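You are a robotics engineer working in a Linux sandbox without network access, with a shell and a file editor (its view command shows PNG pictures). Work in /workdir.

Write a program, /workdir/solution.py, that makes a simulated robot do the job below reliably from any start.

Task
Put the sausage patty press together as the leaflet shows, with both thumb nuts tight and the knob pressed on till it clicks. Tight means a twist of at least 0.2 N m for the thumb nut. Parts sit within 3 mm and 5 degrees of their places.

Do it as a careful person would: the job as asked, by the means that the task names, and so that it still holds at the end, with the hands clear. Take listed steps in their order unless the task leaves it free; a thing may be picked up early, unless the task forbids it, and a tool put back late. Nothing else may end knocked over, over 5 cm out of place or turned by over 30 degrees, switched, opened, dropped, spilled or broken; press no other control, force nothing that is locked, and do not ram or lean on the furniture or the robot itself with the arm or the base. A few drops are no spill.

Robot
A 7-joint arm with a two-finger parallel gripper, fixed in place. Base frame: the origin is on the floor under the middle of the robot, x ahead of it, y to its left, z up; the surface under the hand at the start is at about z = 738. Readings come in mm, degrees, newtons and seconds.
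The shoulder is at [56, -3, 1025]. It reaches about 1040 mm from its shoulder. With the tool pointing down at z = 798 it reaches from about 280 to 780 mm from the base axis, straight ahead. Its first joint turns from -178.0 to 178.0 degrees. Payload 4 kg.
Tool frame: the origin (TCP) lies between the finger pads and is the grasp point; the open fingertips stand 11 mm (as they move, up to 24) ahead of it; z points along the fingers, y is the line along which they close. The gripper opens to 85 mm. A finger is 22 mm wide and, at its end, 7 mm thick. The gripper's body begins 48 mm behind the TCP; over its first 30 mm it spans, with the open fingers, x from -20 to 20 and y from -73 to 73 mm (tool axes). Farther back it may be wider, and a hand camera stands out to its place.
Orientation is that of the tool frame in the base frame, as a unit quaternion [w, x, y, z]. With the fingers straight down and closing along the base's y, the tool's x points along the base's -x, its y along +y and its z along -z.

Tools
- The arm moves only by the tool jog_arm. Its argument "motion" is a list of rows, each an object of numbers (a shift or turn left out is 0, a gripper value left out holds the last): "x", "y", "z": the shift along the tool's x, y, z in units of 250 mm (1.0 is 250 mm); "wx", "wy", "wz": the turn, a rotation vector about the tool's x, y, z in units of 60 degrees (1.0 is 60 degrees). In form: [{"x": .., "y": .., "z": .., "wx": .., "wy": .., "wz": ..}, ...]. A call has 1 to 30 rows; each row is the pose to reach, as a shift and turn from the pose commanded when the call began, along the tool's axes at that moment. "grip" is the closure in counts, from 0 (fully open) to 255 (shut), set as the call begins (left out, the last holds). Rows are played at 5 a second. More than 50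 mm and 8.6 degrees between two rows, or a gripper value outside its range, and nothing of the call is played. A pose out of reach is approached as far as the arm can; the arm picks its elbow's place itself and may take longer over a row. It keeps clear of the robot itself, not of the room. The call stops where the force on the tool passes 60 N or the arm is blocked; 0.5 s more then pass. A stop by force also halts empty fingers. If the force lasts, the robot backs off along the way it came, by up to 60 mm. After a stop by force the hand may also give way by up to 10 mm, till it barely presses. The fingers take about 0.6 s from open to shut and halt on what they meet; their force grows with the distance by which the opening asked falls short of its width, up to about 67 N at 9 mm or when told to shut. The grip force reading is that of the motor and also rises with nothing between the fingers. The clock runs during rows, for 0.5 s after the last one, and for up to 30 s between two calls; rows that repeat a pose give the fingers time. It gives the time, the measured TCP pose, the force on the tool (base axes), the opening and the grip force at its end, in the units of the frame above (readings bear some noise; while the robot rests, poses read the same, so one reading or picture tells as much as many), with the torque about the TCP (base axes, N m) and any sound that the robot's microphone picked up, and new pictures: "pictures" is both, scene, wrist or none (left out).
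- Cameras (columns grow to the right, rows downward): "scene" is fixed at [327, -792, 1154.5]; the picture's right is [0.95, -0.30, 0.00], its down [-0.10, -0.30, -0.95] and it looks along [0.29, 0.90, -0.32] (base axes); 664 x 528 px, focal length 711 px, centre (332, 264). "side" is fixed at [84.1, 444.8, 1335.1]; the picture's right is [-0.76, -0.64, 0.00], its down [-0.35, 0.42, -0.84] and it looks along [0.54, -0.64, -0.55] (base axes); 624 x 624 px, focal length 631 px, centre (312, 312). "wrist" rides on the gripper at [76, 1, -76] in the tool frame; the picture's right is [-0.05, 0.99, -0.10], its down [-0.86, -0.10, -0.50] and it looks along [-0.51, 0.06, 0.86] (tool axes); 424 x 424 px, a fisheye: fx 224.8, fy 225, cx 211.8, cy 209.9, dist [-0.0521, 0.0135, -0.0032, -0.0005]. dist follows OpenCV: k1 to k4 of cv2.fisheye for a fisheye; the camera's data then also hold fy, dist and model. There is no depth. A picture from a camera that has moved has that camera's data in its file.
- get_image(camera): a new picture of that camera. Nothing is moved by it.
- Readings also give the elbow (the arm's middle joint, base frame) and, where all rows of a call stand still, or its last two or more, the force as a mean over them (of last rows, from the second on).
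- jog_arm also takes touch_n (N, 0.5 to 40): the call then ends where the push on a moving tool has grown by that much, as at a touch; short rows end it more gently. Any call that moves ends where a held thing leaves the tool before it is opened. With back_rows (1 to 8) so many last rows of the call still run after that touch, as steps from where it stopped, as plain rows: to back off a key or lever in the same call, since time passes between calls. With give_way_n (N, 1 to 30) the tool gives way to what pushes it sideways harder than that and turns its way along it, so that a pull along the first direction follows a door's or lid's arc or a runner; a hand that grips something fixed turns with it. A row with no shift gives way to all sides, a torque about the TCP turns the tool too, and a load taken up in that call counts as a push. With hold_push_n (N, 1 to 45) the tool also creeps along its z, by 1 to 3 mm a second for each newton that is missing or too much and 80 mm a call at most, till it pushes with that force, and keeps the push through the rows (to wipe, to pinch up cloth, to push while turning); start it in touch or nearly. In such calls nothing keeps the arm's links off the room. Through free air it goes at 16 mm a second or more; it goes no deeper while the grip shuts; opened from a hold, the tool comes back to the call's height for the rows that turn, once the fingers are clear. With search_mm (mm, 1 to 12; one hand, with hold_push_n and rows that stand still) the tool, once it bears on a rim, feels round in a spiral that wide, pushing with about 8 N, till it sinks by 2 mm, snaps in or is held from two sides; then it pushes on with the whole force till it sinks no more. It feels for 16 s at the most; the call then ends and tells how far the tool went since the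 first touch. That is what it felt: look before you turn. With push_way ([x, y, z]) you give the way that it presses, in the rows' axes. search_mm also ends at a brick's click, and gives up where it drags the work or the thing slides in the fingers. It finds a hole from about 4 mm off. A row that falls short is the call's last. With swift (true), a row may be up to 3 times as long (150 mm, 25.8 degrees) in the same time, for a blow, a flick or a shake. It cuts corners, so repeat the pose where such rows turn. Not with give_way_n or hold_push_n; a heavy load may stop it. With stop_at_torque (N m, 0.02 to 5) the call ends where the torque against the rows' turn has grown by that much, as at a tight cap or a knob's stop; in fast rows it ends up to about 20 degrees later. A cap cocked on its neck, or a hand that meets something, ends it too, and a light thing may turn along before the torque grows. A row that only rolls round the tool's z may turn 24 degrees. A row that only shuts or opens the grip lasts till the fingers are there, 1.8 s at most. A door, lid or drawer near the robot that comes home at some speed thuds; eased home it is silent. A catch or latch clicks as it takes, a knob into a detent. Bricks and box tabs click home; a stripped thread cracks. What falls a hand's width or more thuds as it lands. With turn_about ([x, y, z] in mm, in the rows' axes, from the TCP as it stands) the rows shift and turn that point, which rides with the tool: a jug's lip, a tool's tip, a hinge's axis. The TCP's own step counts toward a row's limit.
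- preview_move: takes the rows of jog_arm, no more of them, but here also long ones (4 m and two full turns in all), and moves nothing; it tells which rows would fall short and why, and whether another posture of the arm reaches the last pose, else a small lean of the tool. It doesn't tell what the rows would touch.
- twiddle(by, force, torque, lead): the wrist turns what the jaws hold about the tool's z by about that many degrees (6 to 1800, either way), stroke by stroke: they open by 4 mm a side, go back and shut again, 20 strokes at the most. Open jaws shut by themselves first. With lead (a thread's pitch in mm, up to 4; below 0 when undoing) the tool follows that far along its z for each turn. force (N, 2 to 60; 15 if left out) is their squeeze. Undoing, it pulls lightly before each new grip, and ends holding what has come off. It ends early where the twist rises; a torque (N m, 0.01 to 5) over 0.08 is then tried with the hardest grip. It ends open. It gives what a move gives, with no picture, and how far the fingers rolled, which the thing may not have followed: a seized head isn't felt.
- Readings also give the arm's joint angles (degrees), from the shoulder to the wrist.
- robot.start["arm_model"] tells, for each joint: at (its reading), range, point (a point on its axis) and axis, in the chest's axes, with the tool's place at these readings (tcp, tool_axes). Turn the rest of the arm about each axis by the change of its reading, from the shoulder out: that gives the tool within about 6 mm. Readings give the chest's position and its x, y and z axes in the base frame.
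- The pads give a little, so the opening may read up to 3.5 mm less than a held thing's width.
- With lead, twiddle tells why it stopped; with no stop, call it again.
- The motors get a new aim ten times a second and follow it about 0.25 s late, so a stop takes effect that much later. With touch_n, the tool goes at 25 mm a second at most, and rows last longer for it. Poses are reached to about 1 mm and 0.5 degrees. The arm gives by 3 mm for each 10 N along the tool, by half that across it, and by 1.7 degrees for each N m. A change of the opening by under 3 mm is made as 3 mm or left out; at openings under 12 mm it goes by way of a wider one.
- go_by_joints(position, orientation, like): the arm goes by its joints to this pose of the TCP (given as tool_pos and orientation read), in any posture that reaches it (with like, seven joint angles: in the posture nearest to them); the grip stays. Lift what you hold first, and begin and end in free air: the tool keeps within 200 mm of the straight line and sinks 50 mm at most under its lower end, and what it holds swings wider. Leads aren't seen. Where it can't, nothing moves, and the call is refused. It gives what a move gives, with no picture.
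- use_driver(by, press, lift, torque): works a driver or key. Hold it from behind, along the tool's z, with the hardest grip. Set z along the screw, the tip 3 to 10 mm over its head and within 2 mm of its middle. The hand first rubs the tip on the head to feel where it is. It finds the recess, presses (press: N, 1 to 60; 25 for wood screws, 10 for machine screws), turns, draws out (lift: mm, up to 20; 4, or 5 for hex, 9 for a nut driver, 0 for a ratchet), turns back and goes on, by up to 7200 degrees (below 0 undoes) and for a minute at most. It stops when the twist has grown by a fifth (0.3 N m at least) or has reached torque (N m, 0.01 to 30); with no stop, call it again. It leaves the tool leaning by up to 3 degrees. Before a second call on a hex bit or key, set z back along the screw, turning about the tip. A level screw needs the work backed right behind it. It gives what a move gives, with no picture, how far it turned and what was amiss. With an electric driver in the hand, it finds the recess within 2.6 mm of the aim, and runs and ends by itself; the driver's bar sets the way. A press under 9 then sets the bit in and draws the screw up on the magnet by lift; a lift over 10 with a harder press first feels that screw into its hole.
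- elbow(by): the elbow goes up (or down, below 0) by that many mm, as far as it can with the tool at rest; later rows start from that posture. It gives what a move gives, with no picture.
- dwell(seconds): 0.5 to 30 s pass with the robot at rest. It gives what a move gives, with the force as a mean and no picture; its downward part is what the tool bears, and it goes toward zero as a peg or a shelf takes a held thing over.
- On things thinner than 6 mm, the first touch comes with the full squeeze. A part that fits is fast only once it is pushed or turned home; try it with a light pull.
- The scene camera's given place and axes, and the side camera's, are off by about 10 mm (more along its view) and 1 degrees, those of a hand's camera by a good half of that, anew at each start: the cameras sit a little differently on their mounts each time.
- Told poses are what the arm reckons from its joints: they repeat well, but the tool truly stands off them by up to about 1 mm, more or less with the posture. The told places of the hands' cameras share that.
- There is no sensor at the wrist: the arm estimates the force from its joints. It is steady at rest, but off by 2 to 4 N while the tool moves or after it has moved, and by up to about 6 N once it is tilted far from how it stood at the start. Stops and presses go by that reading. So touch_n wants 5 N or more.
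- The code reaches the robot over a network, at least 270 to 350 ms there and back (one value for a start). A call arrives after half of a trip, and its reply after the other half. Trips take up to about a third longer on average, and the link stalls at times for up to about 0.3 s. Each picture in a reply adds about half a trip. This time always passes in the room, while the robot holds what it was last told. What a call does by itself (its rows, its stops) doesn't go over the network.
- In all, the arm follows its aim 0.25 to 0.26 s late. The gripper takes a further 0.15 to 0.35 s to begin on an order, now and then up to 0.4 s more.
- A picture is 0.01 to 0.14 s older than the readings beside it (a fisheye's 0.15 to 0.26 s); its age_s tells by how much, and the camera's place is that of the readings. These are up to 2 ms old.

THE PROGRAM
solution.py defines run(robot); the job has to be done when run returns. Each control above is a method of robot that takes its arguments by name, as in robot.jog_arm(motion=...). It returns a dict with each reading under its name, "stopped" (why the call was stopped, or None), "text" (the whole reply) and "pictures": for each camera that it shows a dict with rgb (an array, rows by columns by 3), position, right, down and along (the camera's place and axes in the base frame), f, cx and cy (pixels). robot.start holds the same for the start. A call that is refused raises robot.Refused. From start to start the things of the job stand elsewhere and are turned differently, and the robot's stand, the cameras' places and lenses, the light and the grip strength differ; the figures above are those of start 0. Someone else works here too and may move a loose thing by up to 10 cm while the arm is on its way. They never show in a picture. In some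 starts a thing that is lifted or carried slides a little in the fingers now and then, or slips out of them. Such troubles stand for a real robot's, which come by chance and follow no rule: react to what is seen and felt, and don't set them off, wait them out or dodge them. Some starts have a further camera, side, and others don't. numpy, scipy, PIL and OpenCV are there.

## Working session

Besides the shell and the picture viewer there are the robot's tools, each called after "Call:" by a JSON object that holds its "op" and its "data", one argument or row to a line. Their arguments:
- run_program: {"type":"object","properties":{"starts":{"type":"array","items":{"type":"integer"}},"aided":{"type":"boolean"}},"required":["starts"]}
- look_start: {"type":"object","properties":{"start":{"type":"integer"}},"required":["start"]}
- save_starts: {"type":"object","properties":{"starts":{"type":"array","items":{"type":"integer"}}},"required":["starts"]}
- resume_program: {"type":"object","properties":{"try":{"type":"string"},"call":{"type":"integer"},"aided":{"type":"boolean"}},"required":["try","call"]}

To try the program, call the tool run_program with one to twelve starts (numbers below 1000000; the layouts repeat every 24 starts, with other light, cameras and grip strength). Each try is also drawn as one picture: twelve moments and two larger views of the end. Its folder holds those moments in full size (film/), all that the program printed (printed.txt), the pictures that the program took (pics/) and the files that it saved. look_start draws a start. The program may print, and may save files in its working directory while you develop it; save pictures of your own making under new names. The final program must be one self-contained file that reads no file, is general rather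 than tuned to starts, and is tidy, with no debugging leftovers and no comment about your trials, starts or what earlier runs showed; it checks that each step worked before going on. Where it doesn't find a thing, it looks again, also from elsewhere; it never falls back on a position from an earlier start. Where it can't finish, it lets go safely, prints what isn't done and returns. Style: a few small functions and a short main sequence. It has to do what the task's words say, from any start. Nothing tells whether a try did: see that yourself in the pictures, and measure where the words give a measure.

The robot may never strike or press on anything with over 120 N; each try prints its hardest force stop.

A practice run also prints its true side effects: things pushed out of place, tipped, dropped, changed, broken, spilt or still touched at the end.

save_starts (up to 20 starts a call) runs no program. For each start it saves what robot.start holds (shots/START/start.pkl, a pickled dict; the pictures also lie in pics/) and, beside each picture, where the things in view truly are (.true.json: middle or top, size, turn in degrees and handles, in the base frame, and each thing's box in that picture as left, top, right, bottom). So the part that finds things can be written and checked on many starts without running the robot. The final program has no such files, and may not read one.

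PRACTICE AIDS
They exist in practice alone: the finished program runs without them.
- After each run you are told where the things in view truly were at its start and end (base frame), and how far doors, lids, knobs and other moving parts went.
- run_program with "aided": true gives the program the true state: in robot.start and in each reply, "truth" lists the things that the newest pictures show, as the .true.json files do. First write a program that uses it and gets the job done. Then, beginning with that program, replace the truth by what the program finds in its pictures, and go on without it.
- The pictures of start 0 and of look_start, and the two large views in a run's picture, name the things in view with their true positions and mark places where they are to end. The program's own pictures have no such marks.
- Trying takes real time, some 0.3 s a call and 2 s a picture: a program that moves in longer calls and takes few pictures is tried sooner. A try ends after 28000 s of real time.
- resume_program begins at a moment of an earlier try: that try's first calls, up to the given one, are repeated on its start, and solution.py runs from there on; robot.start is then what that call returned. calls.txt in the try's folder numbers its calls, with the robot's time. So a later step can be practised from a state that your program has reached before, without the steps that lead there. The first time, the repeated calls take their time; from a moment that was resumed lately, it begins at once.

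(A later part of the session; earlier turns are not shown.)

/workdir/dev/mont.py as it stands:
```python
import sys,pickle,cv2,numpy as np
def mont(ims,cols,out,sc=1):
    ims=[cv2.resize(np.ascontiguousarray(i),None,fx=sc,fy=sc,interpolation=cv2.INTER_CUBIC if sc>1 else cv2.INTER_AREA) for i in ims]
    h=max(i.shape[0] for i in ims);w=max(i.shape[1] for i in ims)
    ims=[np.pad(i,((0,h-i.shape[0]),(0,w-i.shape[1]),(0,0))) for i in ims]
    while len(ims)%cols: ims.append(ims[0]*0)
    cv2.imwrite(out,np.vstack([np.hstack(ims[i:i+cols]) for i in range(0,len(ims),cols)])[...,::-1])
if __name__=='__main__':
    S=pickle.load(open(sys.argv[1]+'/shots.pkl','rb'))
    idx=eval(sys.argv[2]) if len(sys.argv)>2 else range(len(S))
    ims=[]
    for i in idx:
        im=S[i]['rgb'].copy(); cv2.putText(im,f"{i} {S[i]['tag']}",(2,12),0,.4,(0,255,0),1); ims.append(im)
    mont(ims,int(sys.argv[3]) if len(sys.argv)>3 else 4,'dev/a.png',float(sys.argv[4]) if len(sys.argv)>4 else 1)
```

```bash
cd /workdir/dev && cat p2_vision.py p3_find.py
```

```text
# ---------------------------------------------------------------- vision

FAINT, GLARE = 0.2, 232


class View:
    """A picture of the wrist camera, with the tool's pose and opening. vivid: with more contrast in the glare."""

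    def __init__(self, picture, tool, opening):
        self.tool, self.opening = tool, opening
        self.told = shift(*picture["position"])
        self.told[:3, :3] = np.c_[picture["right"], picture["down"], picture["along"]]
        self.focal = np.array([picture["f"], picture.get("fy", picture["f"])])
        self.centre = np.array([picture["cx"], picture["cy"]])
        self.dist = picture["dist"]
        self.rgb = picture["rgb"].astype(np.float32)
        self.vivid = self.rgb + 4 * np.maximum(self.rgb - GLARE, 0)
        self.edges = edge_directions(self.vivid)

    def project(self, points):
        """Pixels of points given in the camera's frame."""
        radius = np.hypot(points[..., 0], points[..., 1]) + 1e-9
        angle = np.minimum(np.arctan2(radius, points[..., 2]), 1.4)
        bent = angle * np.polyval([*self.dist[::-1], 1], angle ** 2)
        return points[..., :2] * (bent / radius)[..., None] * self.focal + self.centre

    def in_frame(self, pixels):
        size = np.array(self.rgb.shape[1::-1])
        return (abs(pixels - size / 2) < size / 2 - 5).all(-1) & (norm(pixels - self.centre, axis=-1) < 0.52 * size[0])


def sample(image, pixels):
    return cv2.remap(image, pixels.astype(np.float32), None, cv2.INTER_LINEAR, borderMode=cv2.BORDER_REPLICATE)


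def edge_directions(rgb):
    """Cosine and sine of twice the direction across each edge, fading out where it is faint."""
    smooth = cv2.GaussianBlur(np.sqrt(rgb + 30), (0, 0), 0.7)
    slope = (cv2.Scharr(smooth, -1, 1, 0) + 1j * cv2.Scharr(smooth, -1, 0, 1)) / 32
    doubled = (slope ** 2).sum(2) / ((abs(slope) ** 2).sum(2) + FAINT ** 2)
    return np.dstack([doubled.real, doubled.imag])


def nearest_edges(view, pixels, normals, reach):
    """Offset along each normal, in pixels, of the clearest edge within reach, and a weight for it."""
    steps = np.arange(-reach - 2, reach + 2.1, 0.25)
    line = pixels[:, None] + steps[:, None] * normals[:, None]
    along = normals[:, None, ::-1] * (1, -1)
    colour = sum(sample(view.rgb, line + k * along) for k in (-1, 0, 1)) / 3
    colour /= np.sqrt(colour.mean(1, keepdims=True) + 30)
    slope = 2 * norm(ndimage.gaussian_filter1d(colour, 2.2, axis=1, order=1), axis=2)
    before, here, after = slope[:, :-2], slope[:, 1:-1], slope[:, 2:]
    steps = steps[1:-1]
    merit = (here >= before) * (here > after) * (abs(steps) <= reach) * here * np.exp(-(steps / reach) ** 2)
    best = np.arange(len(pixels)), merit.argmax(1)
    fine = (after - before)[best] / np.maximum(2 * here - before - after, 1e-6)[best] / 8
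    return steps[best[1]] + np.clip(fine, -0.2, 0.2), (merit[best] > 0) * np.clip(here[best] / 0.5 - 0.2, 0, 1)


class Scene:
    """What is known of the table, the parts and the camera's mount.

    stack: the parts that sit on the base; free: the lines that bound the table between the robot and the parts.
    """

    def __init__(self):
        self.table, self.scale, self.mount = 738.0, 0.96, np.eye(4)
        self.parts = press_parts()
        self.base, self.stack, self.free = self.parts[0], [], []

    def group(self, part):
        """The part and what it carries."""
        return [part] + self.stack * (part is self.base)

    def others(self, *parts):
        return [other for other in self.parts if other not in parts and other.pose is not None]

    def seat(self, part):
        return self.base.pose @ shift(*self.scale * np.array(part.seat))

    def seated(self, part):
        return part.upright() and norm(origin(part.pose - self.seat(part))) < 3

    def restack(self):
        for part in self.stack:
            part.pose = self.seat(part)

    def camera(self, view):
        return view.told @ self.mount

    def pixels(self, view, points):
        return view.project(moved(inverse(self.camera(view)), points))

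    def distance(self, part, points):
        return self.scale * part.shape.distance(moved(inverse(part.pose), points) / self.scale)

    def in_sight(self, view, points):
        """Which points lie in the picture and are not hidden by the hand."""
        to_tool = inverse(view.tool)
        eye, local = moved(to_tool, origin(self.camera(view))), moved(to_tool, points)
        free = view.in_frame(self.pixels(view, points))
        for x in (20, 11, 4, -4, -11):
            share = (eye[0] - x) / np.maximum(eye[0] - local[..., :1], eye[0] - x)
            free &= hand_distance(eye + share * (local - eye), view.opening) > 2
        return free

    def outline(self, view, part):
        """The visible edge points of a part in its own frame, their pixels and their normals in the picture."""
        shape, eye = part.shape, origin(self.camera(view))
        rays = moved(inverse(part.pose), eye) / self.scale - shape.points
        left, right = (rays * shape.left).sum(1) > 0, (rays * shape.right).sum(1) > 0
        index = np.flatnonzero((left != right) | (shape.sharp & left))
        points = moved(part.pose, self.scale * shape.points[index])
        rays = (eye - points) / norm(eye - points, axis=1)[:, None]
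        path = points[:, None] + np.r_[1.5, 3:180:3][:, None] * rays[:, None]
        seen = self.in_sight(view, points) & (self.distance(part, path).min(1) > -0.25)
        for other in self.others(part):
            if norm(path[::8] - origin(other.pose), axis=2).min(initial=999) < 130:
                seen &= self.distance(other, path).min(1) > 0
        index, points = index[seen], points[seen]
        pixels, bounding = self.pixels(view, points), (left != right)[index]
        keep = np.flatnonzero(bounding | (cKDTree(pixels[bounding]).query(pixels)[0] > 3))
        keep = keep[np.unique(pixels[keep] // 2, axis=0, return_index=True)[1]]
        index, points, pixels = index[keep], points[keep], pixels[keep]
        along = self.pixels(view, points + 0.1 * shape.tangents[index] @ part.pose[:3, :3].T) - pixels
        return shape.points[index], pixels, along[:, ::-1] * (1, -1) / (norm(along, axis=1)[:, None] + 1e-12)

    def match(self, view, part, reach):
        """Pairs a part's outline with edges of the picture."""
        points, pixels, normals = self.outline(view, part)
        offsets, weights = nearest_edges(view, pixels, normals, reach) if len(points) else np.zeros((2, 0))
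        return points, pixels + offsets[:, None] * normals, normals, weights

    def misfit(self, view, part, points, edges, normals, _):
        return ((self.pixels(view, moved(part.pose, self.scale * points)) - edges) * normals).sum(1)

    def support(self, views, part, offsets=np.zeros((1, 3))):
        """How well the pictures bear out a part's outline, from about 0 to 1, with the part shifted by each offset."""
        votes = [np.zeros((len(offsets), 8))]
        for view, member in product(views, self.group(part)):
            points, _, normals = self.outline(view, member)
            if len(points):
                pixels = self.pixels(view, moved(member.pose, self.scale * points) + offsets[:, None])
                votes.append((sample(view.edges, pixels) @ (1, 1j) * (normals @ (1, -1j)) ** 2).real)
        return np.hstack(votes).mean(1)

    def precision(self, views, part):
        """The share of a part's outline that meets an edge to within a pixel."""
        matches = [(view, part, *self.match(view, part, 3)) for view in views]
        hits = sum(match[-1] @ (abs(self.misfit(*match)) < 0.8) for match in matches)
        return hits / (5 + sum(match[-1].sum() for match in matches))

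    def fit(self, views, parts, apply, spread, reaches):
        """Finds the values, of about the given spread, with which apply(values) lays the outlines on the edges."""
        values, unit = np.zeros(len(spread)), np.eye(len(spread))
        apply(values)
        for reach in reaches:
            matches = [(view, part, *self.match(view, part, reach)) for view in views for part in parts]
            trust = np.concatenate([match[-1] for match in matches])

            def errors(trial):
                apply(trial * spread)
                return np.concatenate([self.misfit(*match) for match in matches])

            error, step = errors(values), 0 * values
            slopes = np.array([(errors(values + 0.01 * axis) - error) / 0.01 for axis in unit])
            for _ in range(8):
                weighted = slopes * trust / (1 + ((error + step @ slopes) / (0.25 * reach)) ** 2)
                step = -np.linalg.solve(weighted @ slopes.T + unit, weighted @ error + values)
            values = values + step
            apply(values * spread)

    def calibrate(self, views, parts, reaches):
        """Fits the camera's mount, the table's height, the parts' size and their places on the table together."""
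        mount, table, scale, poses = self.mount, self.table, self.scale, [part.pose for part in parts]

        def apply(values):
            self.mount, self.table, self.scale = mount @ from_twist(values[:6]), table + values[6], scale + values[7]
            for part, pose, (x, y, yaw) in zip(parts, poses, values[8:].reshape(-1, 3)):
                part.pose = shift(x, y, values[6]) @ pose @ turn(z=yaw)

        self.fit(views, parts, apply, [4, 4, 4, 0.7, 0.7, 0.7, 10, 0.04] + [10, 10, 5] * len(parts), reaches)


# ---------------------------------------------------------------- finding parts

CELL = 2.5
DOUBTFUL, BORNE_OUT, CONVINCING = 0.3, 0.4, 1.7


def clarity(scene, view, points):
    """How well a picture shows these points: best from near and from above."""
    rays = origin(scene.camera(view)) - points
    return scene.in_sight(view, points) * (200 * rays[..., 2] ** 2 / norm(rays, axis=-1) ** 3) ** 3


def best_views(scene, views, part):
    rated = [(clarity(scene, view, part.hull(scene)).mean(), view) for view in views]
    return [view for rating, view in sorted(rated, key=lambda pair: -pair[0])[:3] if rating > 0]


def level_grid(centre, radius, height, step):
    steps = np.arange(-radius, radius + 1, step)
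    return np.dstack(np.meshgrid(centre[0] + steps, centre[1] + steps, height))


def from_above(scene, views, grid):
    """The pictures blended on a level grid, and the cells that any of them shows."""
    colours = [sample(view.vivid, scene.pixels(view, grid)) for view in views]
    weights = np.array([cv2.resize(clarity(scene, view, grid[2::4, 2::4]), grid.shape[:2]) for view in views])
    return np.float32(np.average(colours, 0, np.stack([weights ** 2 + 1e-12] * 3, -1))), weights.max(0) > 1e-3


def resting(scene, part, tilt, yaw=0):
    """The part's pose when it rests with its middle over the origin."""
    pose = turn(z=yaw) @ turn(y=tilt) @ shift(z=-scene.scale * part.shape.height / 2)
    return shift(z=-moved(pose, scene.scale * part.shape.points)[:, 2].min()) @ pose


def likeness(scene, part, tints, edges):
    """For each cell of a blend, how much a patch with the part's footprint and tint stands out there."""
    columns = np.array([level_grid((0, 0), 46 * CELL, z, CELL) for z in range(2, 32, 4)])
    patch = np.uint8(scene.distance(part, columns).min(0) < 0.5)
    core, rim = cv2.erode(patch, None), cv2.dilate(patch, None, iterations=3) - patch
    contrast = cv2.filter2D(tints, -1, core / core.sum() - rim / rim.sum())
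    model = edge_directions(np.float32(np.dstack([patch + 0.3 * core] * 3)) * 4)
    outline = sum(cv2.filter2D(edges[..., k], -1, model[..., k]) for k in (0, 1)) / norm(model, axis=2).sum()
    return (contrast > 0.12) * (outline + 0.5 * np.minimum(contrast, 0.5))


def likely_poses(scene, views, part, near, radius, tilt=0):
    """The poses, at the level of the point near, where the part's likeness is highest, with their likeness."""
    size = scene.scale * part.shape.solids[0][3].max(0)
    grid = level_grid(near, radius + 90, near[2] + (size[0] if tilt % 180 else size[1] - 1), CELL)
    colours, allowed = from_above(scene, views, grid)
    tints, edges = np.log(colours + 10) @ part.shape.tint, edge_directions(colours)
    allowed &= abs(grid - near).max(2) < radius
    for other in scene.others(*scene.group(part)):
        allowed &= scene.distance(other, level_grid(near, radius + 90, near[2] + 14, CELL)) > 8
    headings = range(0, 180, 4) if not part.shape.round else range(0, 360, 10) if tilt % 180 else [0]
    poses, scores = [resting(scene, part, tilt, yaw) for yaw in headings], []
    for part.pose in poses:
        scores.append(likeness(scene, part, tints, edges))
    score, best = np.max(scores, 0) * allowed, np.argmax(scores, 0)
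    peaks = np.argwhere((score == ndimage.maximum_filter(score, 11)) & (score > 0.01))
    peaks = sorted(map(tuple, peaks), key=lambda cell: -score[cell])[:1 + radius // 45]
    return [(shift(*grid[cell][:2], near[2]) @ poses[best[cell]], score[cell]) for cell in peaks]


def settle(scene, views, part, reach, angles=None):
    """Shifts a part level by up to reach, and turns it, to where the pictures show it; gives its support."""
    angles = angles or ((0,) if part.shape.round else range(-4, 5))
    middle, start, votes = part.middle(scene), part.pose, []
    offsets = level_grid((0, 0), reach, 0, 1.5).reshape(-1, 3)

    def apply(values):
        part.pose = shift(*middle + (*values[:2], 0)) @ turn(z=values[2]) @ shift(*-middle) @ start
        if part is scene.base:
            scene.restack()

    for angle in angles:
        apply((0, 0, angle))
        votes.append(scene.support(views, part, offsets))
    i, j = np.unravel_index(np.argmax(votes), np.shape(votes))
    best = np.r_[offsets[j, :2], angles[i]]
    scene.fit(views, scene.group(part), lambda values: apply(best + values), (3, 3, min(max(angles), 3)), (2.5, 1.5))
    return scene.support(views, part)[0]


def likeliest(scene, views, part, poses):
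    """Settles a part from each of these poses and keeps the one that explains the most edges."""
    rated = []
    for part.pose in poses:
        beyond_chance = settle(scene, views, part, 6) - 0.35
        rated.append((beyond_chance * sum(len(scene.outline(view, part)[0]) for view in views), part.pose))
    part.pose = max(rated, key=lambda pair: pair[0])[1]


def prop_up(scene, views, part):
    """Lets a part that touches another rise and tilt, if the pictures bear that out better."""
    middle, flat, before = shift(*part.middle(scene)), part.pose, scene.support(views, part)[0]

    def apply(values):
        part.pose = middle @ from_twist(values) @ inverse(middle) @ flat

    gaps = [scene.distance(other, part.hull(scene)).min() for other in scene.others(part)]
    if part is not scene.base and min(gaps) < 4:
        scene.fit(views, [part], apply, (5, 5, 8, 12, 12, 12), (8, 6, 4, 3, 2, 1.5))
        if scene.support(views, part)[0] < max(before, BORNE_OUT) + 0.1:
            part.pose = flat
    return scene.support(views, part)[0]


def sightings(scene, views, part, near, radius, tilts=(0,)):
    """Rating, middle and pose of each spot where the pictures may show the part."""
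    found, last = [], part.pose
    for tilt in tilts:
        for part.pose, score in likely_poses(scene, views, part, near, radius, tilt):
            clearest = best_views(scene, views, part)
            settle(scene, clearest, part, 9, range(0, 360, 10) if tilt % 180 else None)
            support = prop_up(scene, clearest, part)
            if support > BORNE_OUT:
                found.append((score + support + scene.precision(clearest, part), part.middle(scene), part.pose))
    part.pose = last
    return found


def seat_sighting(scene, views, part):
    """Rating, middle and pose of the part, supposing that it sits on its seat."""
    last, part.pose = part.pose, scene.seat(part)
    seen = settle(scene, best_views(scene, views, part), part, 3) + 1.2, part.middle(scene), part.pose
    part.pose = last
    return seen


def stray_sightings(scene, views, part, spot, radius):
    """Sightings of a part however it lies, on the table, on the base's plate or on its seat, the best first."""
    found = sightings(scene, views, part, (*spot[:2], scene.table), radius, part.shape.tilts)
    plate = moved(scene.base.pose, (0, 0, scene.scale * PLATE_TOP))
    if part is not scene.base and scene.distance(scene.base, np.r_[spot[:2], plate[2]]) < radius:
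        found += [seen for seen in sightings(scene, views, part, plate, 89, part.shape.tilts)
                  if scene.distance(scene.base, np.r_[seen[1][:2], plate[2]]) < 20]
        found.append(seat_sighting(scene, views, part))
    return sorted(found, key=lambda seen: -seen[0])


def identify(scene, views, parts):
    """Finds the loose parts. Some look alike, so the spots are shared out for the best total rating."""
    found = [(row, *seen) for row, part in enumerate(parts)
             for seen in sightings(scene, views, part, origin(scene.base.pose), 500) if seen[0] > CONVINCING]
    spots = np.array([middle for _, _, middle, _ in found])
    ratings, poses = np.zeros((len(parts), len(found))), {}
    for row, rating, middle, pose in sorted(found, key=lambda seen: seen[1]):
        column = np.argmax(norm((spots - middle)[:, :2], axis=1) < 22)
        ratings[row, column], poses[row, column] = rating, pose
    for row, column in zip(*linear_sum_assignment(ratings, maximize=True)):
        parts[row].pose = poses.get((row, column))
```

```bash
cd /workdir/dev && cat p4_arm.py p5_plan.py
```

```text
# ---------------------------------------------------------------- the arm

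SHOULDER = np.array([60, 0, 1025])
UPPER_ARM, FOREARM, WRIST_TO_TCP, REACH = 421, 314, 309.5, 720


class Trouble(Exception):
    """A step did not go as it should."""


class OutOfReach(Trouble):
    """The arm fell short of a pose."""


def hand_pose(point, yaw, pitch=0):
    """Fingers down with the camera toward yaw; pitch tips them toward the camera's side."""
    return shift(*point) @ turn(z=yaw) @ turn(x=180) @ turn(y=pitch)


def bearing(point):
    return heading(point - SHOULDER)


def wrist(pose):
    return moved(pose, (0, 0, -WRIST_TO_TCP)) - SHOULDER


def wrist_angles(pose):
    """The sizes of the last three joint angles, with the elbow up."""
    span = norm(wrist(pose))
    bend = np.arccos(np.clip((span ** 2 + FOREARM ** 2 - UPPER_ARM ** 2) / (2 * span * FOREARM), -1, 1))
    forearm = turn(z=heading(wrist(pose))) @ turn(y=90 + np.degrees(bend - np.arcsin(wrist(pose)[2] / span)))
    local = inverse(forearm) @ pose
    return np.abs([heading(local[:2, 2]), np.degrees(np.arccos(np.clip(local[2, 2], -1, 1))), heading(local[2, :2])])


def strain(pose):
    """How far a pose lies beyond the arm's easy range; 0 within it."""
    swivel, bend, roll = wrist_angles(pose)
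    span = norm(wrist(pose))
    return np.maximum([span - REACH, 300 - span, swivel - 100, 12 - bend, bend - 110, roll - 140], 0).sum()


def within_reach(pose):
    """The pose, leaning outward about the fingertips as far as the arm needs."""
    tips = shift(*moved(pose, (0, 0, 20))) @ turn(z=bearing(origin(pose)))
    for lean in range(60):
        leaning = tips @ turn(y=-lean) @ inverse(tips) @ pose
        if norm(wrist(leaning)) <= REACH:
            break
    return leaning


def attitude(pose, roll=0):
    """Place, lean and yaw; the yaw is counted so that no way between two poses passes the wrist's stop."""
    axis = np.cross((0, 0, -1), pose[:3, 2])
    lean = axis * np.degrees(np.arctan2(norm(axis), -pose[2, 2])) / (norm(axis) + 1e-12)
    ahead = bearing(origin(pose)) + roll
    return np.r_[origin(pose), lean[:2], ahead + wrap(heading((turn(*-lean) @ pose)[:, 0]) - ahead)]


class Arm:
    def __init__(self, robot):
        self.robot, self.clicked = robot, False
        self.reply = self.pose = self.aim = self.opening = None

    def call(self, name, **arguments):
        """Runs a control and notes its readings; gives why it stopped."""
        try:
            self.reply = getattr(self.robot, name)(**arguments)
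        except self.robot.Refused as refusal:
            raise Trouble(f"{name} was refused ({refusal})") from refusal
        self.pose = shift(*self.reply["tool_pos"])
        self.pose[:3, :3] = Rotation.from_quat(np.roll(self.reply["orientation"], -1)).as_matrix()
        self.opening = self.reply["finger_gap"]
        self.clicked |= any(sound in str(self.reply.get("heard")) for sound in ("snap", "click"))
        if name not in ("jog_arm", "dwell"):
            self.aim = self.pose
        return self.reply["stopped"] or ""

    def unfold(self):
        """Takes a posture with the elbow up and the wrist in the middle of its range."""
        orientation = np.roll(Rotation.from_matrix(hand_pose((0, 0, 0), 0, 10)[:3, :3]).as_quat(), 1)
        self.call("go_by_joints", position=[490, 80, 1040], orientation=orientation.tolist(),
                  like=[10, 20, 0, 90, 0, 60, -10])

    def play(self, poses, **options):
        rows = [twist(inverse(self.aim) @ pose) / (250, 250, 250, 60, 60, 60) for pose in poses]
        motion = [dict(zip(("x", "y", "z", "wx", "wy", "wz"), row.tolist())) for row in rows]
        stopped = self.call("jog_arm", motion=motion, **options)
        miss = twist(inverse(poses[-1]) @ self.pose)
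        self.aim = self.pose if stopped or norm(miss) > 3 else poses[-1] @ from_twist(0.3 * miss)
        return stopped

    def path(self, goal, step):
        start = attitude(self.aim, self.reply["joint angles"][6])
        way = attitude(goal) - start
        count = int(max(norm(way[:3]) / step, norm(way[3:]) / 7)) + 1
        return [shift(x, y, z) @ turn(u, v) @ hand_pose((0, 0, 0), yaw)
                for x, y, z, u, v, yaw in np.linspace(start, start + way, count + 1)[1:]]

    def move(self, goal, step=40, **options):
        """Goes straight to a pose; gives whether a touch that was asked for stopped it."""
        for _ in range(4):
            stopped = self.play(self.path(goal, step)[:30], **options)
            if "left the tool" in stopped or stopped and not options:
                raise Trouble(stopped.split(";")[0].split(": ")[-1])
            if stopped or norm(twist(inverse(goal) @ self.pose)) < 4:
                return bool(stopped)
        raise OutOfReach("a pose was out of reach")

    def grip(self, opening):
        self.play([self.aim], grip=int(np.clip(round(3 * (85 - opening)), 0, 255)))

    def look(self):
        self.call("dwell", seconds=0.5)
        return View(self.robot.get_image(camera="wrist")["pictures"]["wrist"], self.pose, self.opening)


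# ---------------------------------------------------------------- planning

PITCHES = (0, 8, 15, 22, 30, 45, 58, -20, -33, -45)
FINGER_PLAY = 16


def yaws(part):
    return range(0, 360, 15 if part.shape.round else 180)


def grasps(scene, part, pitch):
    """Poses of the tool, at this pitch, whose fingers close level across the part."""
    low = moved(part.pose, (0, 0, scene.scale * part.grip)) - (0, 0, 9)
    low[2] = max(low[2], part.hull(scene)[:, 2].min() + 1.5)
    corner = 11 if pitch >= 0 else -11
    leaning = shift(x=pitch / 5 - corner) @ turn(y=pitch) @ shift(x=corner, z=-tip_length(scene.scale * part.width))
    axis = part.pose[:3, 2 if part.shape.round else 0]
    headings = yaws(part) if abs(axis[2]) > 0.98 else (heading(axis), heading(-axis))
    return [hand_pose(low, yaw) @ leaning for yaw in headings]


def most_upright(scene, part, in_hand, clearance=5):
    """The smallest tilt at which a part that is held so can be set down, with the hand clear of the table."""
    for tilt in (sign * tilt for tilt in part.shape.tilts for sign in (1, -1)):
        tool = resting_tool(scene, part, in_hand, tilt)
        if tool[2, 2] < -0.45 and moved(tool, hand_corners(0)[4:])[:, 2].min() > clearance:
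            break
    return tilt


def resting_tool(scene, part, in_hand, tilt):
    """The tool's pose when the part that it holds rests at the origin with this tilt."""
    tool = hand_pose((0, 0, 0), 0, heading((-in_hand[2, 2], in_hand[0, 2])) - tilt)
    return shift(*origin(resting(scene, part, tilt)) - origin(tool @ in_hand)) @ tool


class Room:
    """Rates poses of the hand by the room that it has among the other parts.

    Only the table between the robot and the parts is known to be free; beyond it, things may rise steeply.
    """

    def __init__(self, scene, part, opening):
        self.scene, self.opening = scene, opening
        self.obstacles = cKDTree(np.vstack([other.hull(scene) for other in scene.others(part)]))

    def outside(self, points):
        return (points[..., :2] @ self.scene.free[:, :2].T + self.scene.free[:, 2]).max(-1)

    def cost(self, tool):
        near = self.obstacles.data[self.obstacles.query_ball_point(moved(tool, (0, 0, -100)), 180)]
        local = moved(inverse(tool), near)
        gap = np.minimum(hand_distance(local, self.opening), wrist_distance(local)).min(initial=25)
        corners = moved(tool, hand_corners(self.opening))
        beyond = np.maximum(self.outside(corners) - 0.5 * (corners[:, 2] - self.scene.table), 0)
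        awkward = 30 * (strain(tool) + strain(within_reach(shift(z=170) @ tool))) + wrist_angles(tool)[2] / 15
        return 25 - gap + 12 * max(6 - gap, 0) + 0.7 * beyond.max() + awkward

    def best(self, tools):
        return min(tools, key=self.cost)


def plan_pick(scene, part, shunned):
    """The tool's pose for taking a part: so that it can go on the press if it is upright, else be turned up."""
    width = scene.scale * part.width
    room, options = Room(scene, part, width + FINGER_PLAY), []
    for pitch in PITCHES:
        tools = grasps(scene, part, pitch)
        hold = inverse(part.pose) @ tools[0]
        placing = min(60, *(room.cost(scene.seat(part) @ turn(z=yaw) @ hold) for yaw in yaws(part)))
        for tool in tools:
            if len(tools) == 2:
                tool = within_reach(tool)
                tool = shift(z=abs(tool[2, 1]) * (width / 2 + 7)) @ tool
            if not part.upright():
                placing = 3 * abs(most_upright(scene, part, inverse(tool) @ part.pose))
            tried = sum(40 * (tool[:3, 1] @ other[:3, 1]) ** 8 for other in shunned)
            options.append((room.cost(tool) + placing + 0.8 * abs(pitch) + 600 * abs(tool[2, 1]) + tried, tool))
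    return min(options, key=lambda option: option[0])[1]


def plan_set_down(scene, part, in_hand):
    """The tool's pose for putting the held part, as upright as it can, on a free spot where it is easy to take."""
    room, here = Room(scene, part, scene.scale * part.width + FINGER_PLAY), origin(part.pose)
    tilt = most_upright(scene, part, in_hand, clearance=0)
    level = resting_tool(scene, part, in_hand, tilt)
    part.pose = level @ in_hand
    hull, taken = part.hull(scene)[::5], cKDTree(room.obstacles.data[:, :2])
    next_grasps = [tool for pitch in ((-33, 58) if tilt else (0,)) for tool in grasps(scene, part, pitch)[:2]
                   if most_upright(scene, part, inverse(tool) @ part.pose) == 0] or [level]

    def cost(place):
        placed = moved(place, hull)
        crowded = 3 * max(60 - taken.query(placed[:, :2])[0].min(), 0) + 4 * max(room.outside(placed).max() + 10, 0)
        far = 0.4 * abs(norm((origin(place) - SHOULDER)[:2]) - 520) + 0.05 * norm(origin(place) - here)
        return crowded + far + room.cost(place @ level) + min(room.cost(place @ tool) for tool in next_grasps)

    spots = level_grid(origin(scene.base.pose), 390, scene.table, 30).reshape(-1, 3)
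    return min((shift(*spot) @ turn(z=bearing(spot) + roll) for spot in spots[room.outside(spots) < 0]
                for roll in ((-100, -70, 70, 100) if tilt else range(-90, 91, 45))), key=cost) @ level


def viewpoint(scene, target, roll, pitch, height):
    """A pose of the tool, at this height over the free table, from which the camera looks toward the target."""
    target = np.r_[target[:2], scene.table]
    for line in scene.free:
        target[:2] -= line[:2] * max(line @ (*target[:2], 1) - 20, 0)
    tool = hand_pose((0, 0, scene.table + height), bearing(target) + roll, pitch)
    eye, ray = moved(tool, CAMERA), tool[:3, :3] @ (-0.36, 0, 1)
    return within_reach(shift(*(target - eye - ray * (target[2] - eye[2]) / ray[2])) @ tool)
```

```bash
cd /workdir/dev && cat p6_job.py; cat harness.py
```

```text
# ---------------------------------------------------------------- the job

SNUG, TIGHT, LEAST_TURN, THREAD_PITCH = 0.15, 0.3, 13, 1.25
UPRIGHT_REACH = 695


class Job:
    def __init__(self, robot):
        self.arm, self.scene = Arm(robot), Scene()
        self.held = self.in_hand = None
        self.sweep_lines = cycle((540, 590, 490))

    # ---- moving about

    def lifted(self, tool):
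        """The pose straight above this one at which the hand and its load pass over everything."""
        points = hand_corners(self.arm.opening)
        if self.held:
            points = np.vstack([points, moved(self.in_hand, self.scene.scale * self.held.shape.points)])
        tops = [part.hull(self.scene)[:, 2].max() for part in self.scene.others(self.held)]
        rise = max(tops + [self.scene.table + STUD_TOP]) + 18 - moved(tool, points)[:, 2].min()
        return within_reach(shift(z=max(rise, 0)) @ tool)

    def rise(self):
        self.arm.move(self.lifted(self.arm.aim), step=25)

    def hover(self, tool):
        """Goes over a pose; if the arm falls short, it tries once more from a fresh posture."""
        try:
            self.arm.move(self.lifted(tool), step=30 if self.held else 45)
        except OutOfReach:
            self.arm.unfold()
            self.arm.move(self.lifted(tool), step=30)

    def release(self):
        if self.held:
            self.held.pose = self.arm.pose @ self.in_hand
        self.arm.grip(self.arm.opening + FINGER_PLAY - 3)
        self.held = None
        self.rise()

    # ---- looking

    def look_from(self, tools):
        views = []
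        for tool in tools:
            self.hover(tool)
            views.append(self.arm.look())
        return views

    def sweep(self):
        """Pictures of the whole table, each time from another line across it."""
        x = next(self.sweep_lines)
        return self.look_from(within_reach(hand_pose((x, y, 1010), 0, 22)) for y in range(-320, 481, 200))

    def look_round(self, target, height):
        stations = ((-110, 15), (0, 0), (110, 0), (0, 28))
        tools = [viewpoint(self.scene, target, roll, pitch, height) for roll, pitch in stations]
        return self.look_from(tool for tool in tools if strain(tool) <= min(map(strain, tools)) + 20)

    def survey(self):
        """Finds the base, calibrates the camera on it and finds the other parts."""
        self.arm.unfold()
        self.arm.grip(85)
        scene = self.scene = Scene()
        base, views = scene.base, self.sweep()
        for base.pose, _ in likely_poses(scene, views, base, (600, 50, scene.table), 600)[:1]:
            scene.calibrate(best_views(scene, views, base), [base], (10, 8, 5, 3, 2))
            views += self.look_round(origin(base.pose), 165)
            scene.calibrate(views, [base], (14, 10, 6, 3, 2, 1.5))
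        if base.pose is None or scene.support(views, base)[0] < 0.55:
            raise Trouble("the base was not found")
        identify(scene, views, scene.parts[1:])
        scene.calibrate(views, scene.others(), (8, 6, 4, 3, 2, 1.5))
        points = np.vstack([SHOULDER] + [part.hull(scene) for part in scene.others()])
        scene.free = ConvexHull(points[:, :2]).equations
        for part in scene.parts:
            if part.pose is None:
                part.pose = base.pose
                self.search(part)

    def look_closer(self, part, views, radius):
        """Goes to the two best sightings round the part's last place; gives whether it was found at one of them."""
        scene = self.scene
        spots = [middle for _, middle, _ in stray_sightings(scene, views, part, part.middle(scene), radius)]
        for spot in spots[:1] + [spot for spot in spots if norm(spot - spots[0]) > 40][:1]:
            close = self.look_round(spot, 120)
            poses = [pose for rating, _, pose in stray_sightings(scene, close, part, spot, 40) if rating > CONVINCING]
            if poses:
                likeliest(scene, close, part, poses)
                return True
        return False

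    def search(self, part):
        """Finds a part that is not where it was, however it lies: first near there, then on the whole table."""
        if not self.held:
            self.arm.grip(85)
        views = self.look_from(viewpoint(self.scene, part.middle(self.scene), roll, 15, 220) for roll in (-60, 60))
        if not (self.look_closer(part, views, 150) or self.look_closer(part, views + self.sweep(), 450)):
            raise Trouble(f"the {part.name} is nowhere to be seen")

    def search_base(self):
        """Finds the base anew. Its ends look alike, so it is taken to have turned by the lesser angle."""
        base, last = self.scene.base, self.scene.base.pose
        self.search(base)
        if base.pose[:3, 0] @ last[:3, 0] < 0:
            base.pose = base.pose @ turn(z=180)
        self.scene.restack()

    def follow_base(self, view):
        """Updates the place of the base and of what sits on it."""
        if settle(self.scene, [view], self.scene.base, 6) < BORNE_OUT:
            self.rise()
            self.search_base()
            raise Trouble("the base was not where it had been")
        self.scene.restack()

    def follow_held(self, view):
        """Updates how the held part sits in the fingers."""
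        scene, part = self.scene, self.held
        if abs(view.opening - scene.scale * part.width) > 5:
            raise Trouble(f"the {part.name} is not between the fingers")
        part.pose = expected = view.tool @ self.in_hand
        drops = np.outer(np.arange(0, 12, 0.5), (0, 0, -1))
        votes = scene.support([view], part, drops) + 0.1 * (drops[:, 2] == 0)
        if settle(scene, [view], part, 6, (0,)) < votes.max() + 0.03:
            part.pose = shift(*drops[votes.argmax()]) @ expected
        self.in_hand = inverse(view.tool) @ part.pose
        if votes[0] < DOUBTFUL or norm(origin(part.pose - expected)) > 2.7:
            raise Trouble(f"the {part.name} has slid in the fingers")

    # ---- handling

    def pick(self, part):
        scene, arm, shunned = self.scene, self.arm, []
        width = scene.scale * part.width
        for _ in range(5):
            hold = inverse(part.pose) @ plan_pick(scene, part, shunned)
            arm.grip(85)
            self.hover(part.pose @ hold)
            if settle(scene, [arm.look()], part, 6) < BORNE_OUT:
                self.search(part)
                continue
            tool = part.pose @ hold
            arm.grip(width + FINGER_PLAY)
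            if not arm.move(tool, step=6, touch_n=8):
                arm.grip(0)
                if abs(arm.opening - width) < 4:
                    view = arm.look()
                    likeliest(scene, [view], part, part.either_way_up(scene))
                    self.held, self.in_hand = part, inverse(view.tool) @ part.pose
                    self.rise()
                    return self.follow_held(arm.look())
                arm.grip(width + FINGER_PLAY)
            shunned.append(tool)
            self.rise()
        raise Trouble(f"the {part.name} could not be gripped")

    def set_down(self):
        """Puts the held part on a free spot of the table."""
        self.held.pose = self.arm.pose @ self.in_hand
        tool = plan_set_down(self.scene, self.held, self.in_hand)
        self.hover(tool)
        if not self.arm.move(shift(z=10) @ tool, step=6, touch_n=8):
            self.arm.move(shift(z=-10) @ tool, step=2, touch_n=7)
        self.release()

    def insert(self):
        """Lowers the held part to its seat, if this grip allows it. If it meets a rim, it is tried a little aside."""
        scene, arm, part = self.scene, self.arm, self.held
        room = Room(scene, part, arm.opening + FINGER_PLAY)

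        def tool(yaw, x=0, y=0, z=0):
            return shift(x, y, z) @ scene.seat(part) @ turn(z=yaw) @ inverse(self.in_hand)

        def check():
            view = arm.look()
            self.follow_held(view)
            self.follow_base(view)

        yaw = min(yaws(part), key=lambda angle: room.cost(tool(angle)))
        if not part.upright() or room.cost(tool(yaw)) > 90 or abs(tool(yaw)[2, 1]) > 0.03:
            return
        self.hover(tool(yaw))
        check()
        for x, y in ((0, 0), (0, 0), (1.5, 0), (-1.5, 0), (0, 1.5), (0, -1.5)):
            arm.move(tool(yaw, z=part.entry + 8), step=12)
            check()
            arm.move(tool(yaw, x, y, part.entry + 4), step=4)
            arm.move(tool(yaw, x, y, -6), step=2.5, touch_n=7)
            if (arm.pose @ self.in_hand - scene.seat(part))[2, 3] < min(0.45 * part.entry, 6.5):
                self.release()
                part.pose = scene.seat(part)
                if settle(scene, [arm.look()], part, 3) < DOUBTFUL:
                    raise Trouble(f"the {part.name} is not seen on its seat")
                part.pose = scene.seat(part)
                return
            arm.move(shift(z=5) @ arm.aim, step=5)
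        raise Trouble(f"the {part.name} does not go onto its seat")

    def let_go(self):
        """Frees the hand; what it still holds is put down on the table."""
        if self.held:
            self.rise()
            self.arm.grip(0)
            if self.arm.opening > 5:
                return self.set_down()
        self.release()

    # ---- the steps

    def draw_nearer(self):
        """Slides the base by its far post toward the robot, if the upright hand would not reach that post."""
        scene, arm = self.scene, self.arm
        posts = moved(scene.base.pose, scene.scale * np.array([(-POST_X, 0, 60), (POST_X, 0, 60)]))
        distance, post = max(zip(norm((posts - SHOULDER)[:, :2], axis=1), posts), key=lambda pair: pair[0])
        if distance < UPRIGHT_REACH + 5:
            return
        tool = within_reach(hand_pose(post, bearing(post)))
        pull = shift(*moved(turn(z=bearing(post)), (UPRIGHT_REACH - distance, 0, 0)))
        arm.grip(40)
        self.hover(tool)
        self.follow_base(arm.look())
        if arm.move(tool, step=6, touch_n=8):
            raise Trouble("the hand did not get down to the post")
        arm.grip(0)
        arm.move(pull @ tool, step=3, touch_n=30)
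        self.release()
        self.search_base()

    def put_on(self, part):
        """Brings a part to its seat. One that slips, or cannot go on as it is held, is sought and taken anew."""
        scene = self.scene
        for attempt in range(14):
            try:
                if attempt:
                    self.let_go()
                    self.search(part)
                if not scene.seated(part):
                    self.pick(part)
                    self.insert()
                if not self.held:
                    return scene.stack.append(part)
            except Trouble as trouble:
                print(f"Trying again: {trouble}.")
        raise Trouble(f"the {part.name} could not be put on")

    def last_stroke(self):
        """Turns the snug nut slowly, pressing the base down so that it cannot turn along; gives whether it came tight.

        The torque reading is rough and may end the stroke early, so the nut always gets a least turn.
        """
        arm = self.arm

        def stroke(angle, **options):
            arm.play([arm.aim] * 6, hold_push_n=15)
            return arm.play([arm.aim @ turn(z=k + 1) for k in range(angle)], hold_push_n=15, **options)

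        arm.grip(0)
        start, stopped = arm.pose, stroke(24, stop_at_torque=TIGHT)
        stroke(max(round(LEAST_TURN - twist(inverse(start) @ arm.pose)[5]), 1))
        self.release()
        return "torque" in stopped

    def tighten(self, nut):
        """Runs a nut down till it is snug, then turns it tight."""
        scene, arm, snug = self.scene, self.arm, False
        hold = inverse(nut.pose) @ shift(z=-4.5) @ Room(scene, nut, 45).best(grasps(scene, nut, 0))
        self.hover(nut.pose @ hold)
        self.follow_base(arm.look())
        for _ in range(12):
            arm.grip(42)
            if arm.move(shift(z=-2 * snug) @ nut.pose @ hold, step=5, touch_n=8):
                raise Trouble(f"the hand did not get down to the {nut.name}")
            if not snug:
                snug = bool(arm.call("twiddle", by=720, force=15, torque=SNUG, lead=THREAD_PITCH))
            elif snug := self.last_stroke():
                nut.seat = (*nut.seat[:2], BAR_TOP)
                return scene.restack()
            if arm.opening < scene.scale * nut.width - 4:
                raise Trouble(f"the {nut.name} is not between the fingers")
        raise Trouble(f"the {nut.name} did not come tight")

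    def press(self, knob):
        """Pushes on the knob with the shut fingertips, harder and harder, till it clicks."""
        scene, arm = self.scene, self.arm

        def tool():
            top = moved(knob.pose, (0, 0, scene.scale * KNOB.height + tip_length(0) + 5))
            return within_reach(hand_pose(top, bearing(top)))

        arm.grip(0)
        self.hover(tool())
        self.follow_base(arm.look())
        arm.move(tool(), step=5)
        arm.move(shift(z=-12) @ tool(), step=2.5, touch_n=7)
        for force in (20, 30, 38, 45, 45):
            arm.play([arm.aim] * 8, hold_push_n=force)
            if arm.clicked:
                break
        self.rise()
        if not arm.clicked:
            raise Trouble("the knob did not click")

    def inspect(self):
        """Checks in new pictures that the parts still sit at their places, but for the two inside the ring."""
        scene = self.scene
        self.arm.grip(85)
        views = self.look_round(scene.base.middle(scene), 220)
        settle(scene, views, scene.base, 6)
        for part in scene.stack:
            hidden = part.shape in (DISC, PLUNGER)
            if not hidden and (settle(scene, views, part, 3) < BORNE_OUT or not scene.seated(part)):
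                raise Trouble(f"the {part.name} is not seen at its place")

    def persist(self, step, *parts):
        """Runs a step, and twice more if need be."""
        for _ in range(2):
            try:
                return step(*parts)
            except Trouble as trouble:
                print(f"Trying again: {trouble}.")
                self.let_go()
        step(*parts)

    def withdraw(self):
        try:
            self.let_go()
            self.arm.move(within_reach(shift(z=60) @ self.arm.aim))
        except Trouble as trouble:
            print(f"The hand is not clear: {trouble}.")


def run(robot):
    job = Job(robot)
    try:
        job.persist(job.survey)
        job.persist(job.draw_nearer)
        for part in job.scene.parts[1:]:
            job.put_on(part)
            if part.shape is NUT:
                job.persist(job.tighten, part)
            if part.shape is KNOB:
                job.persist(job.press, part)
        job.persist(job.inspect)
        print("The press is put together: both nuts are tight and the knob has clicked.")
    except Trouble as trouble:
        loose = [part.name for part in job.scene.parts[1:] if part not in job.scene.stack]
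        print(f"Not done: {trouble}. Parts not on the press: {', '.join(loose) or 'none'}.")
    job.withdraw()


# ======== dev harness
import builtins, pickle, time, traceback, functools
np.set_printoptions(precision=1, suppress=True, linewidth=200)
_S = dict(shots=[], depth=0, job=None, truth={}, ncall=0, tag='')
_N = {'base': 'press base', 'knob': 'press knob', 'first thumb nut': 'thumb nut', 'second thumb nut': 'thumb nut'}
def log(*a):
    with open('log.txt', 'a') as f: builtins.print(' ' * _S['depth'], *a, file=f)
def print(*a): log('PRINT', *a); builtins.print(*a)
def _err(part):
    L = [t for t in (_S['shots'][-1]['truth'] or []) if t['name'] == _N.get(part.name, part.name)]
    if not L or part.pose is None: return ''
    c = moved(part.pose, (0, 0, part.shape.height * _S['job'].scene.scale / 2)); t = min(L, key=lambda t: norm(c - t['centre']))
    return f"err {c - t['centre']} tilt {np.degrees(np.arccos(np.clip(part.pose[2, 2], -1, 1))):.1f}/{t['tilt']}" + ('' if part.shape.round else f" yaw {wrap(heading(part.pose[:, 0]) - t['yaw'], 180):.1f}")
def _wrap(cls, name):
    f = getattr(cls, name)
    @functools.wraps(f)
    def g(self, *a, **k):
        _S['job'] = self; old = _S['tag']; _S['tag'] = name
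        log(f'> {name}', *[x.name for x in a if isinstance(x, Part)], 'call', _S['ncall']); _S['depth'] += 1
        try: return f(self, *a, **k)
        finally:
            _S['depth'] -= 1; _S['tag'] = old
            if name in ('survey', 'put_on', 'tighten'):
                sc = self.scene; pickle.dump((sc.mount, sc.table, sc.scale, getattr(sc, 'free', None), [(p.pose, p in sc.stack) for p in sc.parts]), open(f"state{_S['ncall']}.pkl", 'wb'))
                if name == 'survey': log('table', sc.table, 'scale', sc.scale, twist(sc.mount), [origin(p.pose)[:2] for p in sc.others()])
    setattr(cls, name, g)
for _n in 'survey search pick set_down insert let_go put_on tighten press draw_nearer inspect last_stroke'.split():
    if hasattr(Job, _n): _wrap(Job, _n)
_settle, _identify = settle, identify
def settle(scene, views, part, *a, **k):
    if _S.get('quiet'): return _settle(scene, views, part, *a, **k)
    p0 = part.pose; s0 = scene.support(views, part)[0]; e0 = _err(part); s = _settle(scene, views, part, *a, **k)
    log(f"settle {part.name} v{len(_S['shots']) - 1} {s0:.2f}->{s:.2f} d(tool) {views[0].tool[:3, :3].T @ (part.pose - p0)[:3, 3]} rot {norm(twist(inverse(p0) @ part.pose)[3:]):.1f}", _err(part), '| was ' + e0 if len(a) > 1 else '')
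    return s
_sightings = sightings
def sightings(scene, views, part, *a, **k):
    _S['quiet'] = 1; t = time.time(); r = _sightings(scene, views, part, *a, **k); _S['quiet'] = 0; out = []; p0 = part.pose
    for rating, m, part.pose in sorted(r, key=lambda x: -x[0])[:4 if len(a) > 2 else 2]:
        out.append(f'{rating:.2f}({scene.support(best_views(scene, views, part), part)[0]:.2f}) {m.round().astype(int)} t{np.degrees(np.arccos(np.clip(part.pose[2, 2], -1, 1))):.0f};')
    part.pose = p0
    log(f"sight {part.name} v{len(_S['shots']) - 1} {time.time() - t:.0f}s", *out, 'TRUE', [(t['centre'], t['tilt']) for t in (_S['shots'][-1]['truth'] or []) if t['name'] == _N.get(part.name, part.name)]); return r
class _Robot:
    def __init__(s, r): s.r = r; s.start = r.start; s.Refused = r.Refused
    def __getattr__(s, n):
        def f(**k):
            r = getattr(s.r, n)(**k); _S['ncall'] += 1
            if n == 'get_image':
                j = _S['job']; a = j.arm; sc = j.scene; pic = dict(r['pictures'][k['camera']])
                pic.update(tag=_S['tag'], p=origin(a.pose), R=a.pose[:3, :3].copy(), truth=r.get('truth'), gap=a.opening, state=(sc.mount, sc.table, sc.scale, [p.pose for p in sc.parts]), held=j.held and sc.parts.index(j.held), in_hand=j.in_hand)
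                _S['shots'].append(pic)
            elif r['stopped'] or r.get('heard') or n == 'twiddle' or any('reach' in x for x in r) or set(k) & {'hold_push_n', 'stop_at_torque'} or k.get('grip') == 255:
                log(f"#{_S['ncall']} {n} t {r['clock']:.0f}", {a: b for a, b in k.items() if a != 'motion'}, r['tool_pos'], 'F', r['ft_force'], 'T', r['wrist_torque'], 'gap', r['finger_gap'], 'j', np.array(r['joint angles'])[[2, 5, 6]], str(r['stopped']).split(';')[0][:60], r.get('heard') or '', r.get('fingers rolled') or '', 'UNREACHED' * any('reach' in x for x in r))
            return r
        return f
_run = run
def run(robot):
    t = time.time()
    try: _run(_Robot(robot))
    except Exception: print(traceback.format_exc()[-700:])
    finally:
        log('END real %.0f' % (time.time() - t), 'sim', _S['job'].arm.reply['clock']); pickle.dump(_S['shots'], open('shots.pkl', 'wb'))
```

```bash
cd /workdir/dev && cat lg.sh; cat ds.py; cat rep.py; cat t23.py; ls ../runs/027_start1031 ../runs/027_start1031/film
```

```text
#!/bin/bash
# lg.sh run pattern
for d in $(ls -d /workdir/runs/$1 2>/dev/null || ls -d /workdir/runs/$1*); do echo "== $(basename $d)"; grep -E "$2" $d/log.txt | sed 's/stopped in row//; s/the force on the tool changed.*/TOUCH/; s/  */ /g; s/\.0\b//g; s/\b0\././g; s/ thumb//; s/grooved //; s/patty //; s/cross //' | cut -c1-${3:-200}; done
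import glob,pickle,json,sys,time
sys.path.insert(0,'/workdir/dev')
from mont import mont
for f in sorted(glob.glob('/workdir/dev/p[0-9]_*.py')): exec(compile(open(f).read(),f,'exec'))
np.set_printoptions(precision=2,suppress=True,linewidth=170)
NAMES={'press base':'BASE','grooved disc':'DISC','patty ring':'RING','plunger':'PLUNGER','cross bar':'BAR','thumb nut':'NUT','press knob':'KNOB'}
def mkview(s):
    T=shift(*s['p']); T[:3,:3]=s['R']; v=View(s,T,s['gap']); v.tag=s['tag']; v.truth=s['truth']; return v
def load(n):
    d=glob.glob(f'/workdir/runs/0[01][90]_start{n}')[0]
    V=[mkview(s) for s in pickle.load(open(d+'/shots.pkl','rb'))]
    T={}
    for c in('scene','side','wrist'):
        for t in json.load(open(f'/workdir/shots/{n}/pics/000_{c}.true.json'))['things']:
            if t['name'] in NAMES: T[(t['name'],tuple(t['centre']))]=t
    return V,sorted(T.values(),key=lambda t:list(NAMES).index(t['name']))
def draw(sc,v,parts,k=3,box=None):
    im=cv2.resize(np.clip(v.rgb,0,255).astype(np.uint8),None,fx=k,fy=k,interpolation=cv2.INTER_CUBIC)
    for p in parts:
        _,px,n=sc.outline(v,p); b=np.ones(len(px))
        for q,bb in zip(px,b): cv2.circle(im,tuple(np.round(((q+.5)*k-.5)*8).astype(int)),7,(0,255,0) if bb else (0,200,255),-1,cv2.LINE_AA,3)
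    if box:
        c,w=box; c=np.clip(np.array(c),w//2,424-w//2).astype(int); im=im[(c[1]-w//2)*k:(c[1]+w//2)*k,(c[0]-w//2)*k:(c[0]+w//2)*k]
    return im
def init(T):
    sc=Scene(); sc.table=T[0]['foot_top_z'][0]; sc.scale=T[0]['size'][0]/170
    for t,p in zip(T,sc.parts):
        p.pose=shift(*t['centre'][:2],sc.table)@turn(z=t['yaw'])
    return sc
def shot(run,i=None):
    S=pickle.load(open(f'/workdir/runs/{run}/shots.pkl','rb')) if isinstance(run,str) else run
    if i is None: return S
    s=S[i]; v=mkview(s); sc=Scene(); sc.mount,sc.table,sc.scale,P=s['state']
    for p,q in zip(sc.parts,P): p.pose=q
    h=None
    if s['held']: h=sc.parts[s['held']]; h.pose=v.tool@s['in_hand']
    return sc,v,h
def show(run,idx,cols=4,k=1):
    S=shot(run); ims=[]
    for i in idx:
        sc,v,h=shot(S,i); im=draw(sc,v,sc.others(),2); cv2.putText(im,f'{i} {v.tag}',(4,24),0,.9,(0,255,0),2); ims.append(im)
    mont(ims,cols,'/workdir/dev/a.png',k/2)
def full(run,i):
    sc,v,h=shot(run,i); st=pickle.load(open(sorted(glob.glob(f'/workdir/runs/{run}/state*.pkl'),key=lambda f:int(f.split('state')[-1][:-4]))[0],'rb')); sc.free=st[3]
    sc.stack=[p for p in sc.parts[1:] if p is not h and p.pose is not None and norm((origin(p.pose)-origin(sc.seat(p)))*(1,1,.3))<4]
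    for p in sc.stack:
        if p.shape is NUT and p.pose[2,3]<sc.seat(p)[2,3]-4: p.seat=(*p.seat[:2],94)
    return sc,v,h
def calib(n):
    V,T=load(n); sc=Scene(); sc.mount,sc.table,sc.scale,P=pickle.load(open('/workdir/dev/cal.pkl','rb'))[n]
    for p,q in zip(sc.parts,P): p.pose=q
    sc.free=ConvexHull(np.vstack([SHOULDER]+[p.hull(sc) for p in sc.parts])[:,:2]).equations
    return sc,V
def rep(f,a,b):
    s=open('/workdir/dev/'+f).read(); assert s.count(a)==1,(f,s.count(a),a[:60]); open('/workdir/dev/'+f,'w').write(s.replace(a,b))
def between(f,a,b,t):
    s=open('/workdir/dev/'+f).read(); i=s.index(a); j=s.index(b,i+1) if b else len(s); open('/workdir/dev/'+f,'w').write(s[:i]+t+s[j:])
import re,glob,sys
for d in sorted(glob.glob('../runs/*')):
    if d.split('/')[-1][:3] not in sys.argv[1:]: continue
    o=[];s=''
    for l in open(d+'/log.txt'):
        if l.strip().startswith('table'): s=l.split('scale')[1][:6]
        if '> tighten' in l: o.append([0,''])
        m=re.search(r'twiddle.*\] (.*?) +([\d.]*) *$',l)
        if m:
            o[-1][0]+=float(m[2] or 0)
            if m[1]!='None': o[-1][1]+='%d:%s '%(o[-1][0],m[1][:9])
        m=re.search(r'(\d+): the torque',l)
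        if m: o[-1][1]+='r'+m[1]+' '
    print(d[8:],s,[x[1] for x in o])
../runs/027_start1031:
calls.txt
film
film.png
log.txt
pics
printed.txt
shots.pkl
solution.py
state101.pkl
state1012.pkl
state125.pkl
state149.pkl
state187.pkl
state29.pkl
state53.pkl
state77.pkl

../runs/027_start1031/film:
00_0s.png
01_56s.png
02_103s.png
03_161s.png
04_225s.png
05_510s.png
06_711s.png
07_1025s.png
08_1197s.png
09_1474s.png
10_1727s.png
11_2098s.png
```

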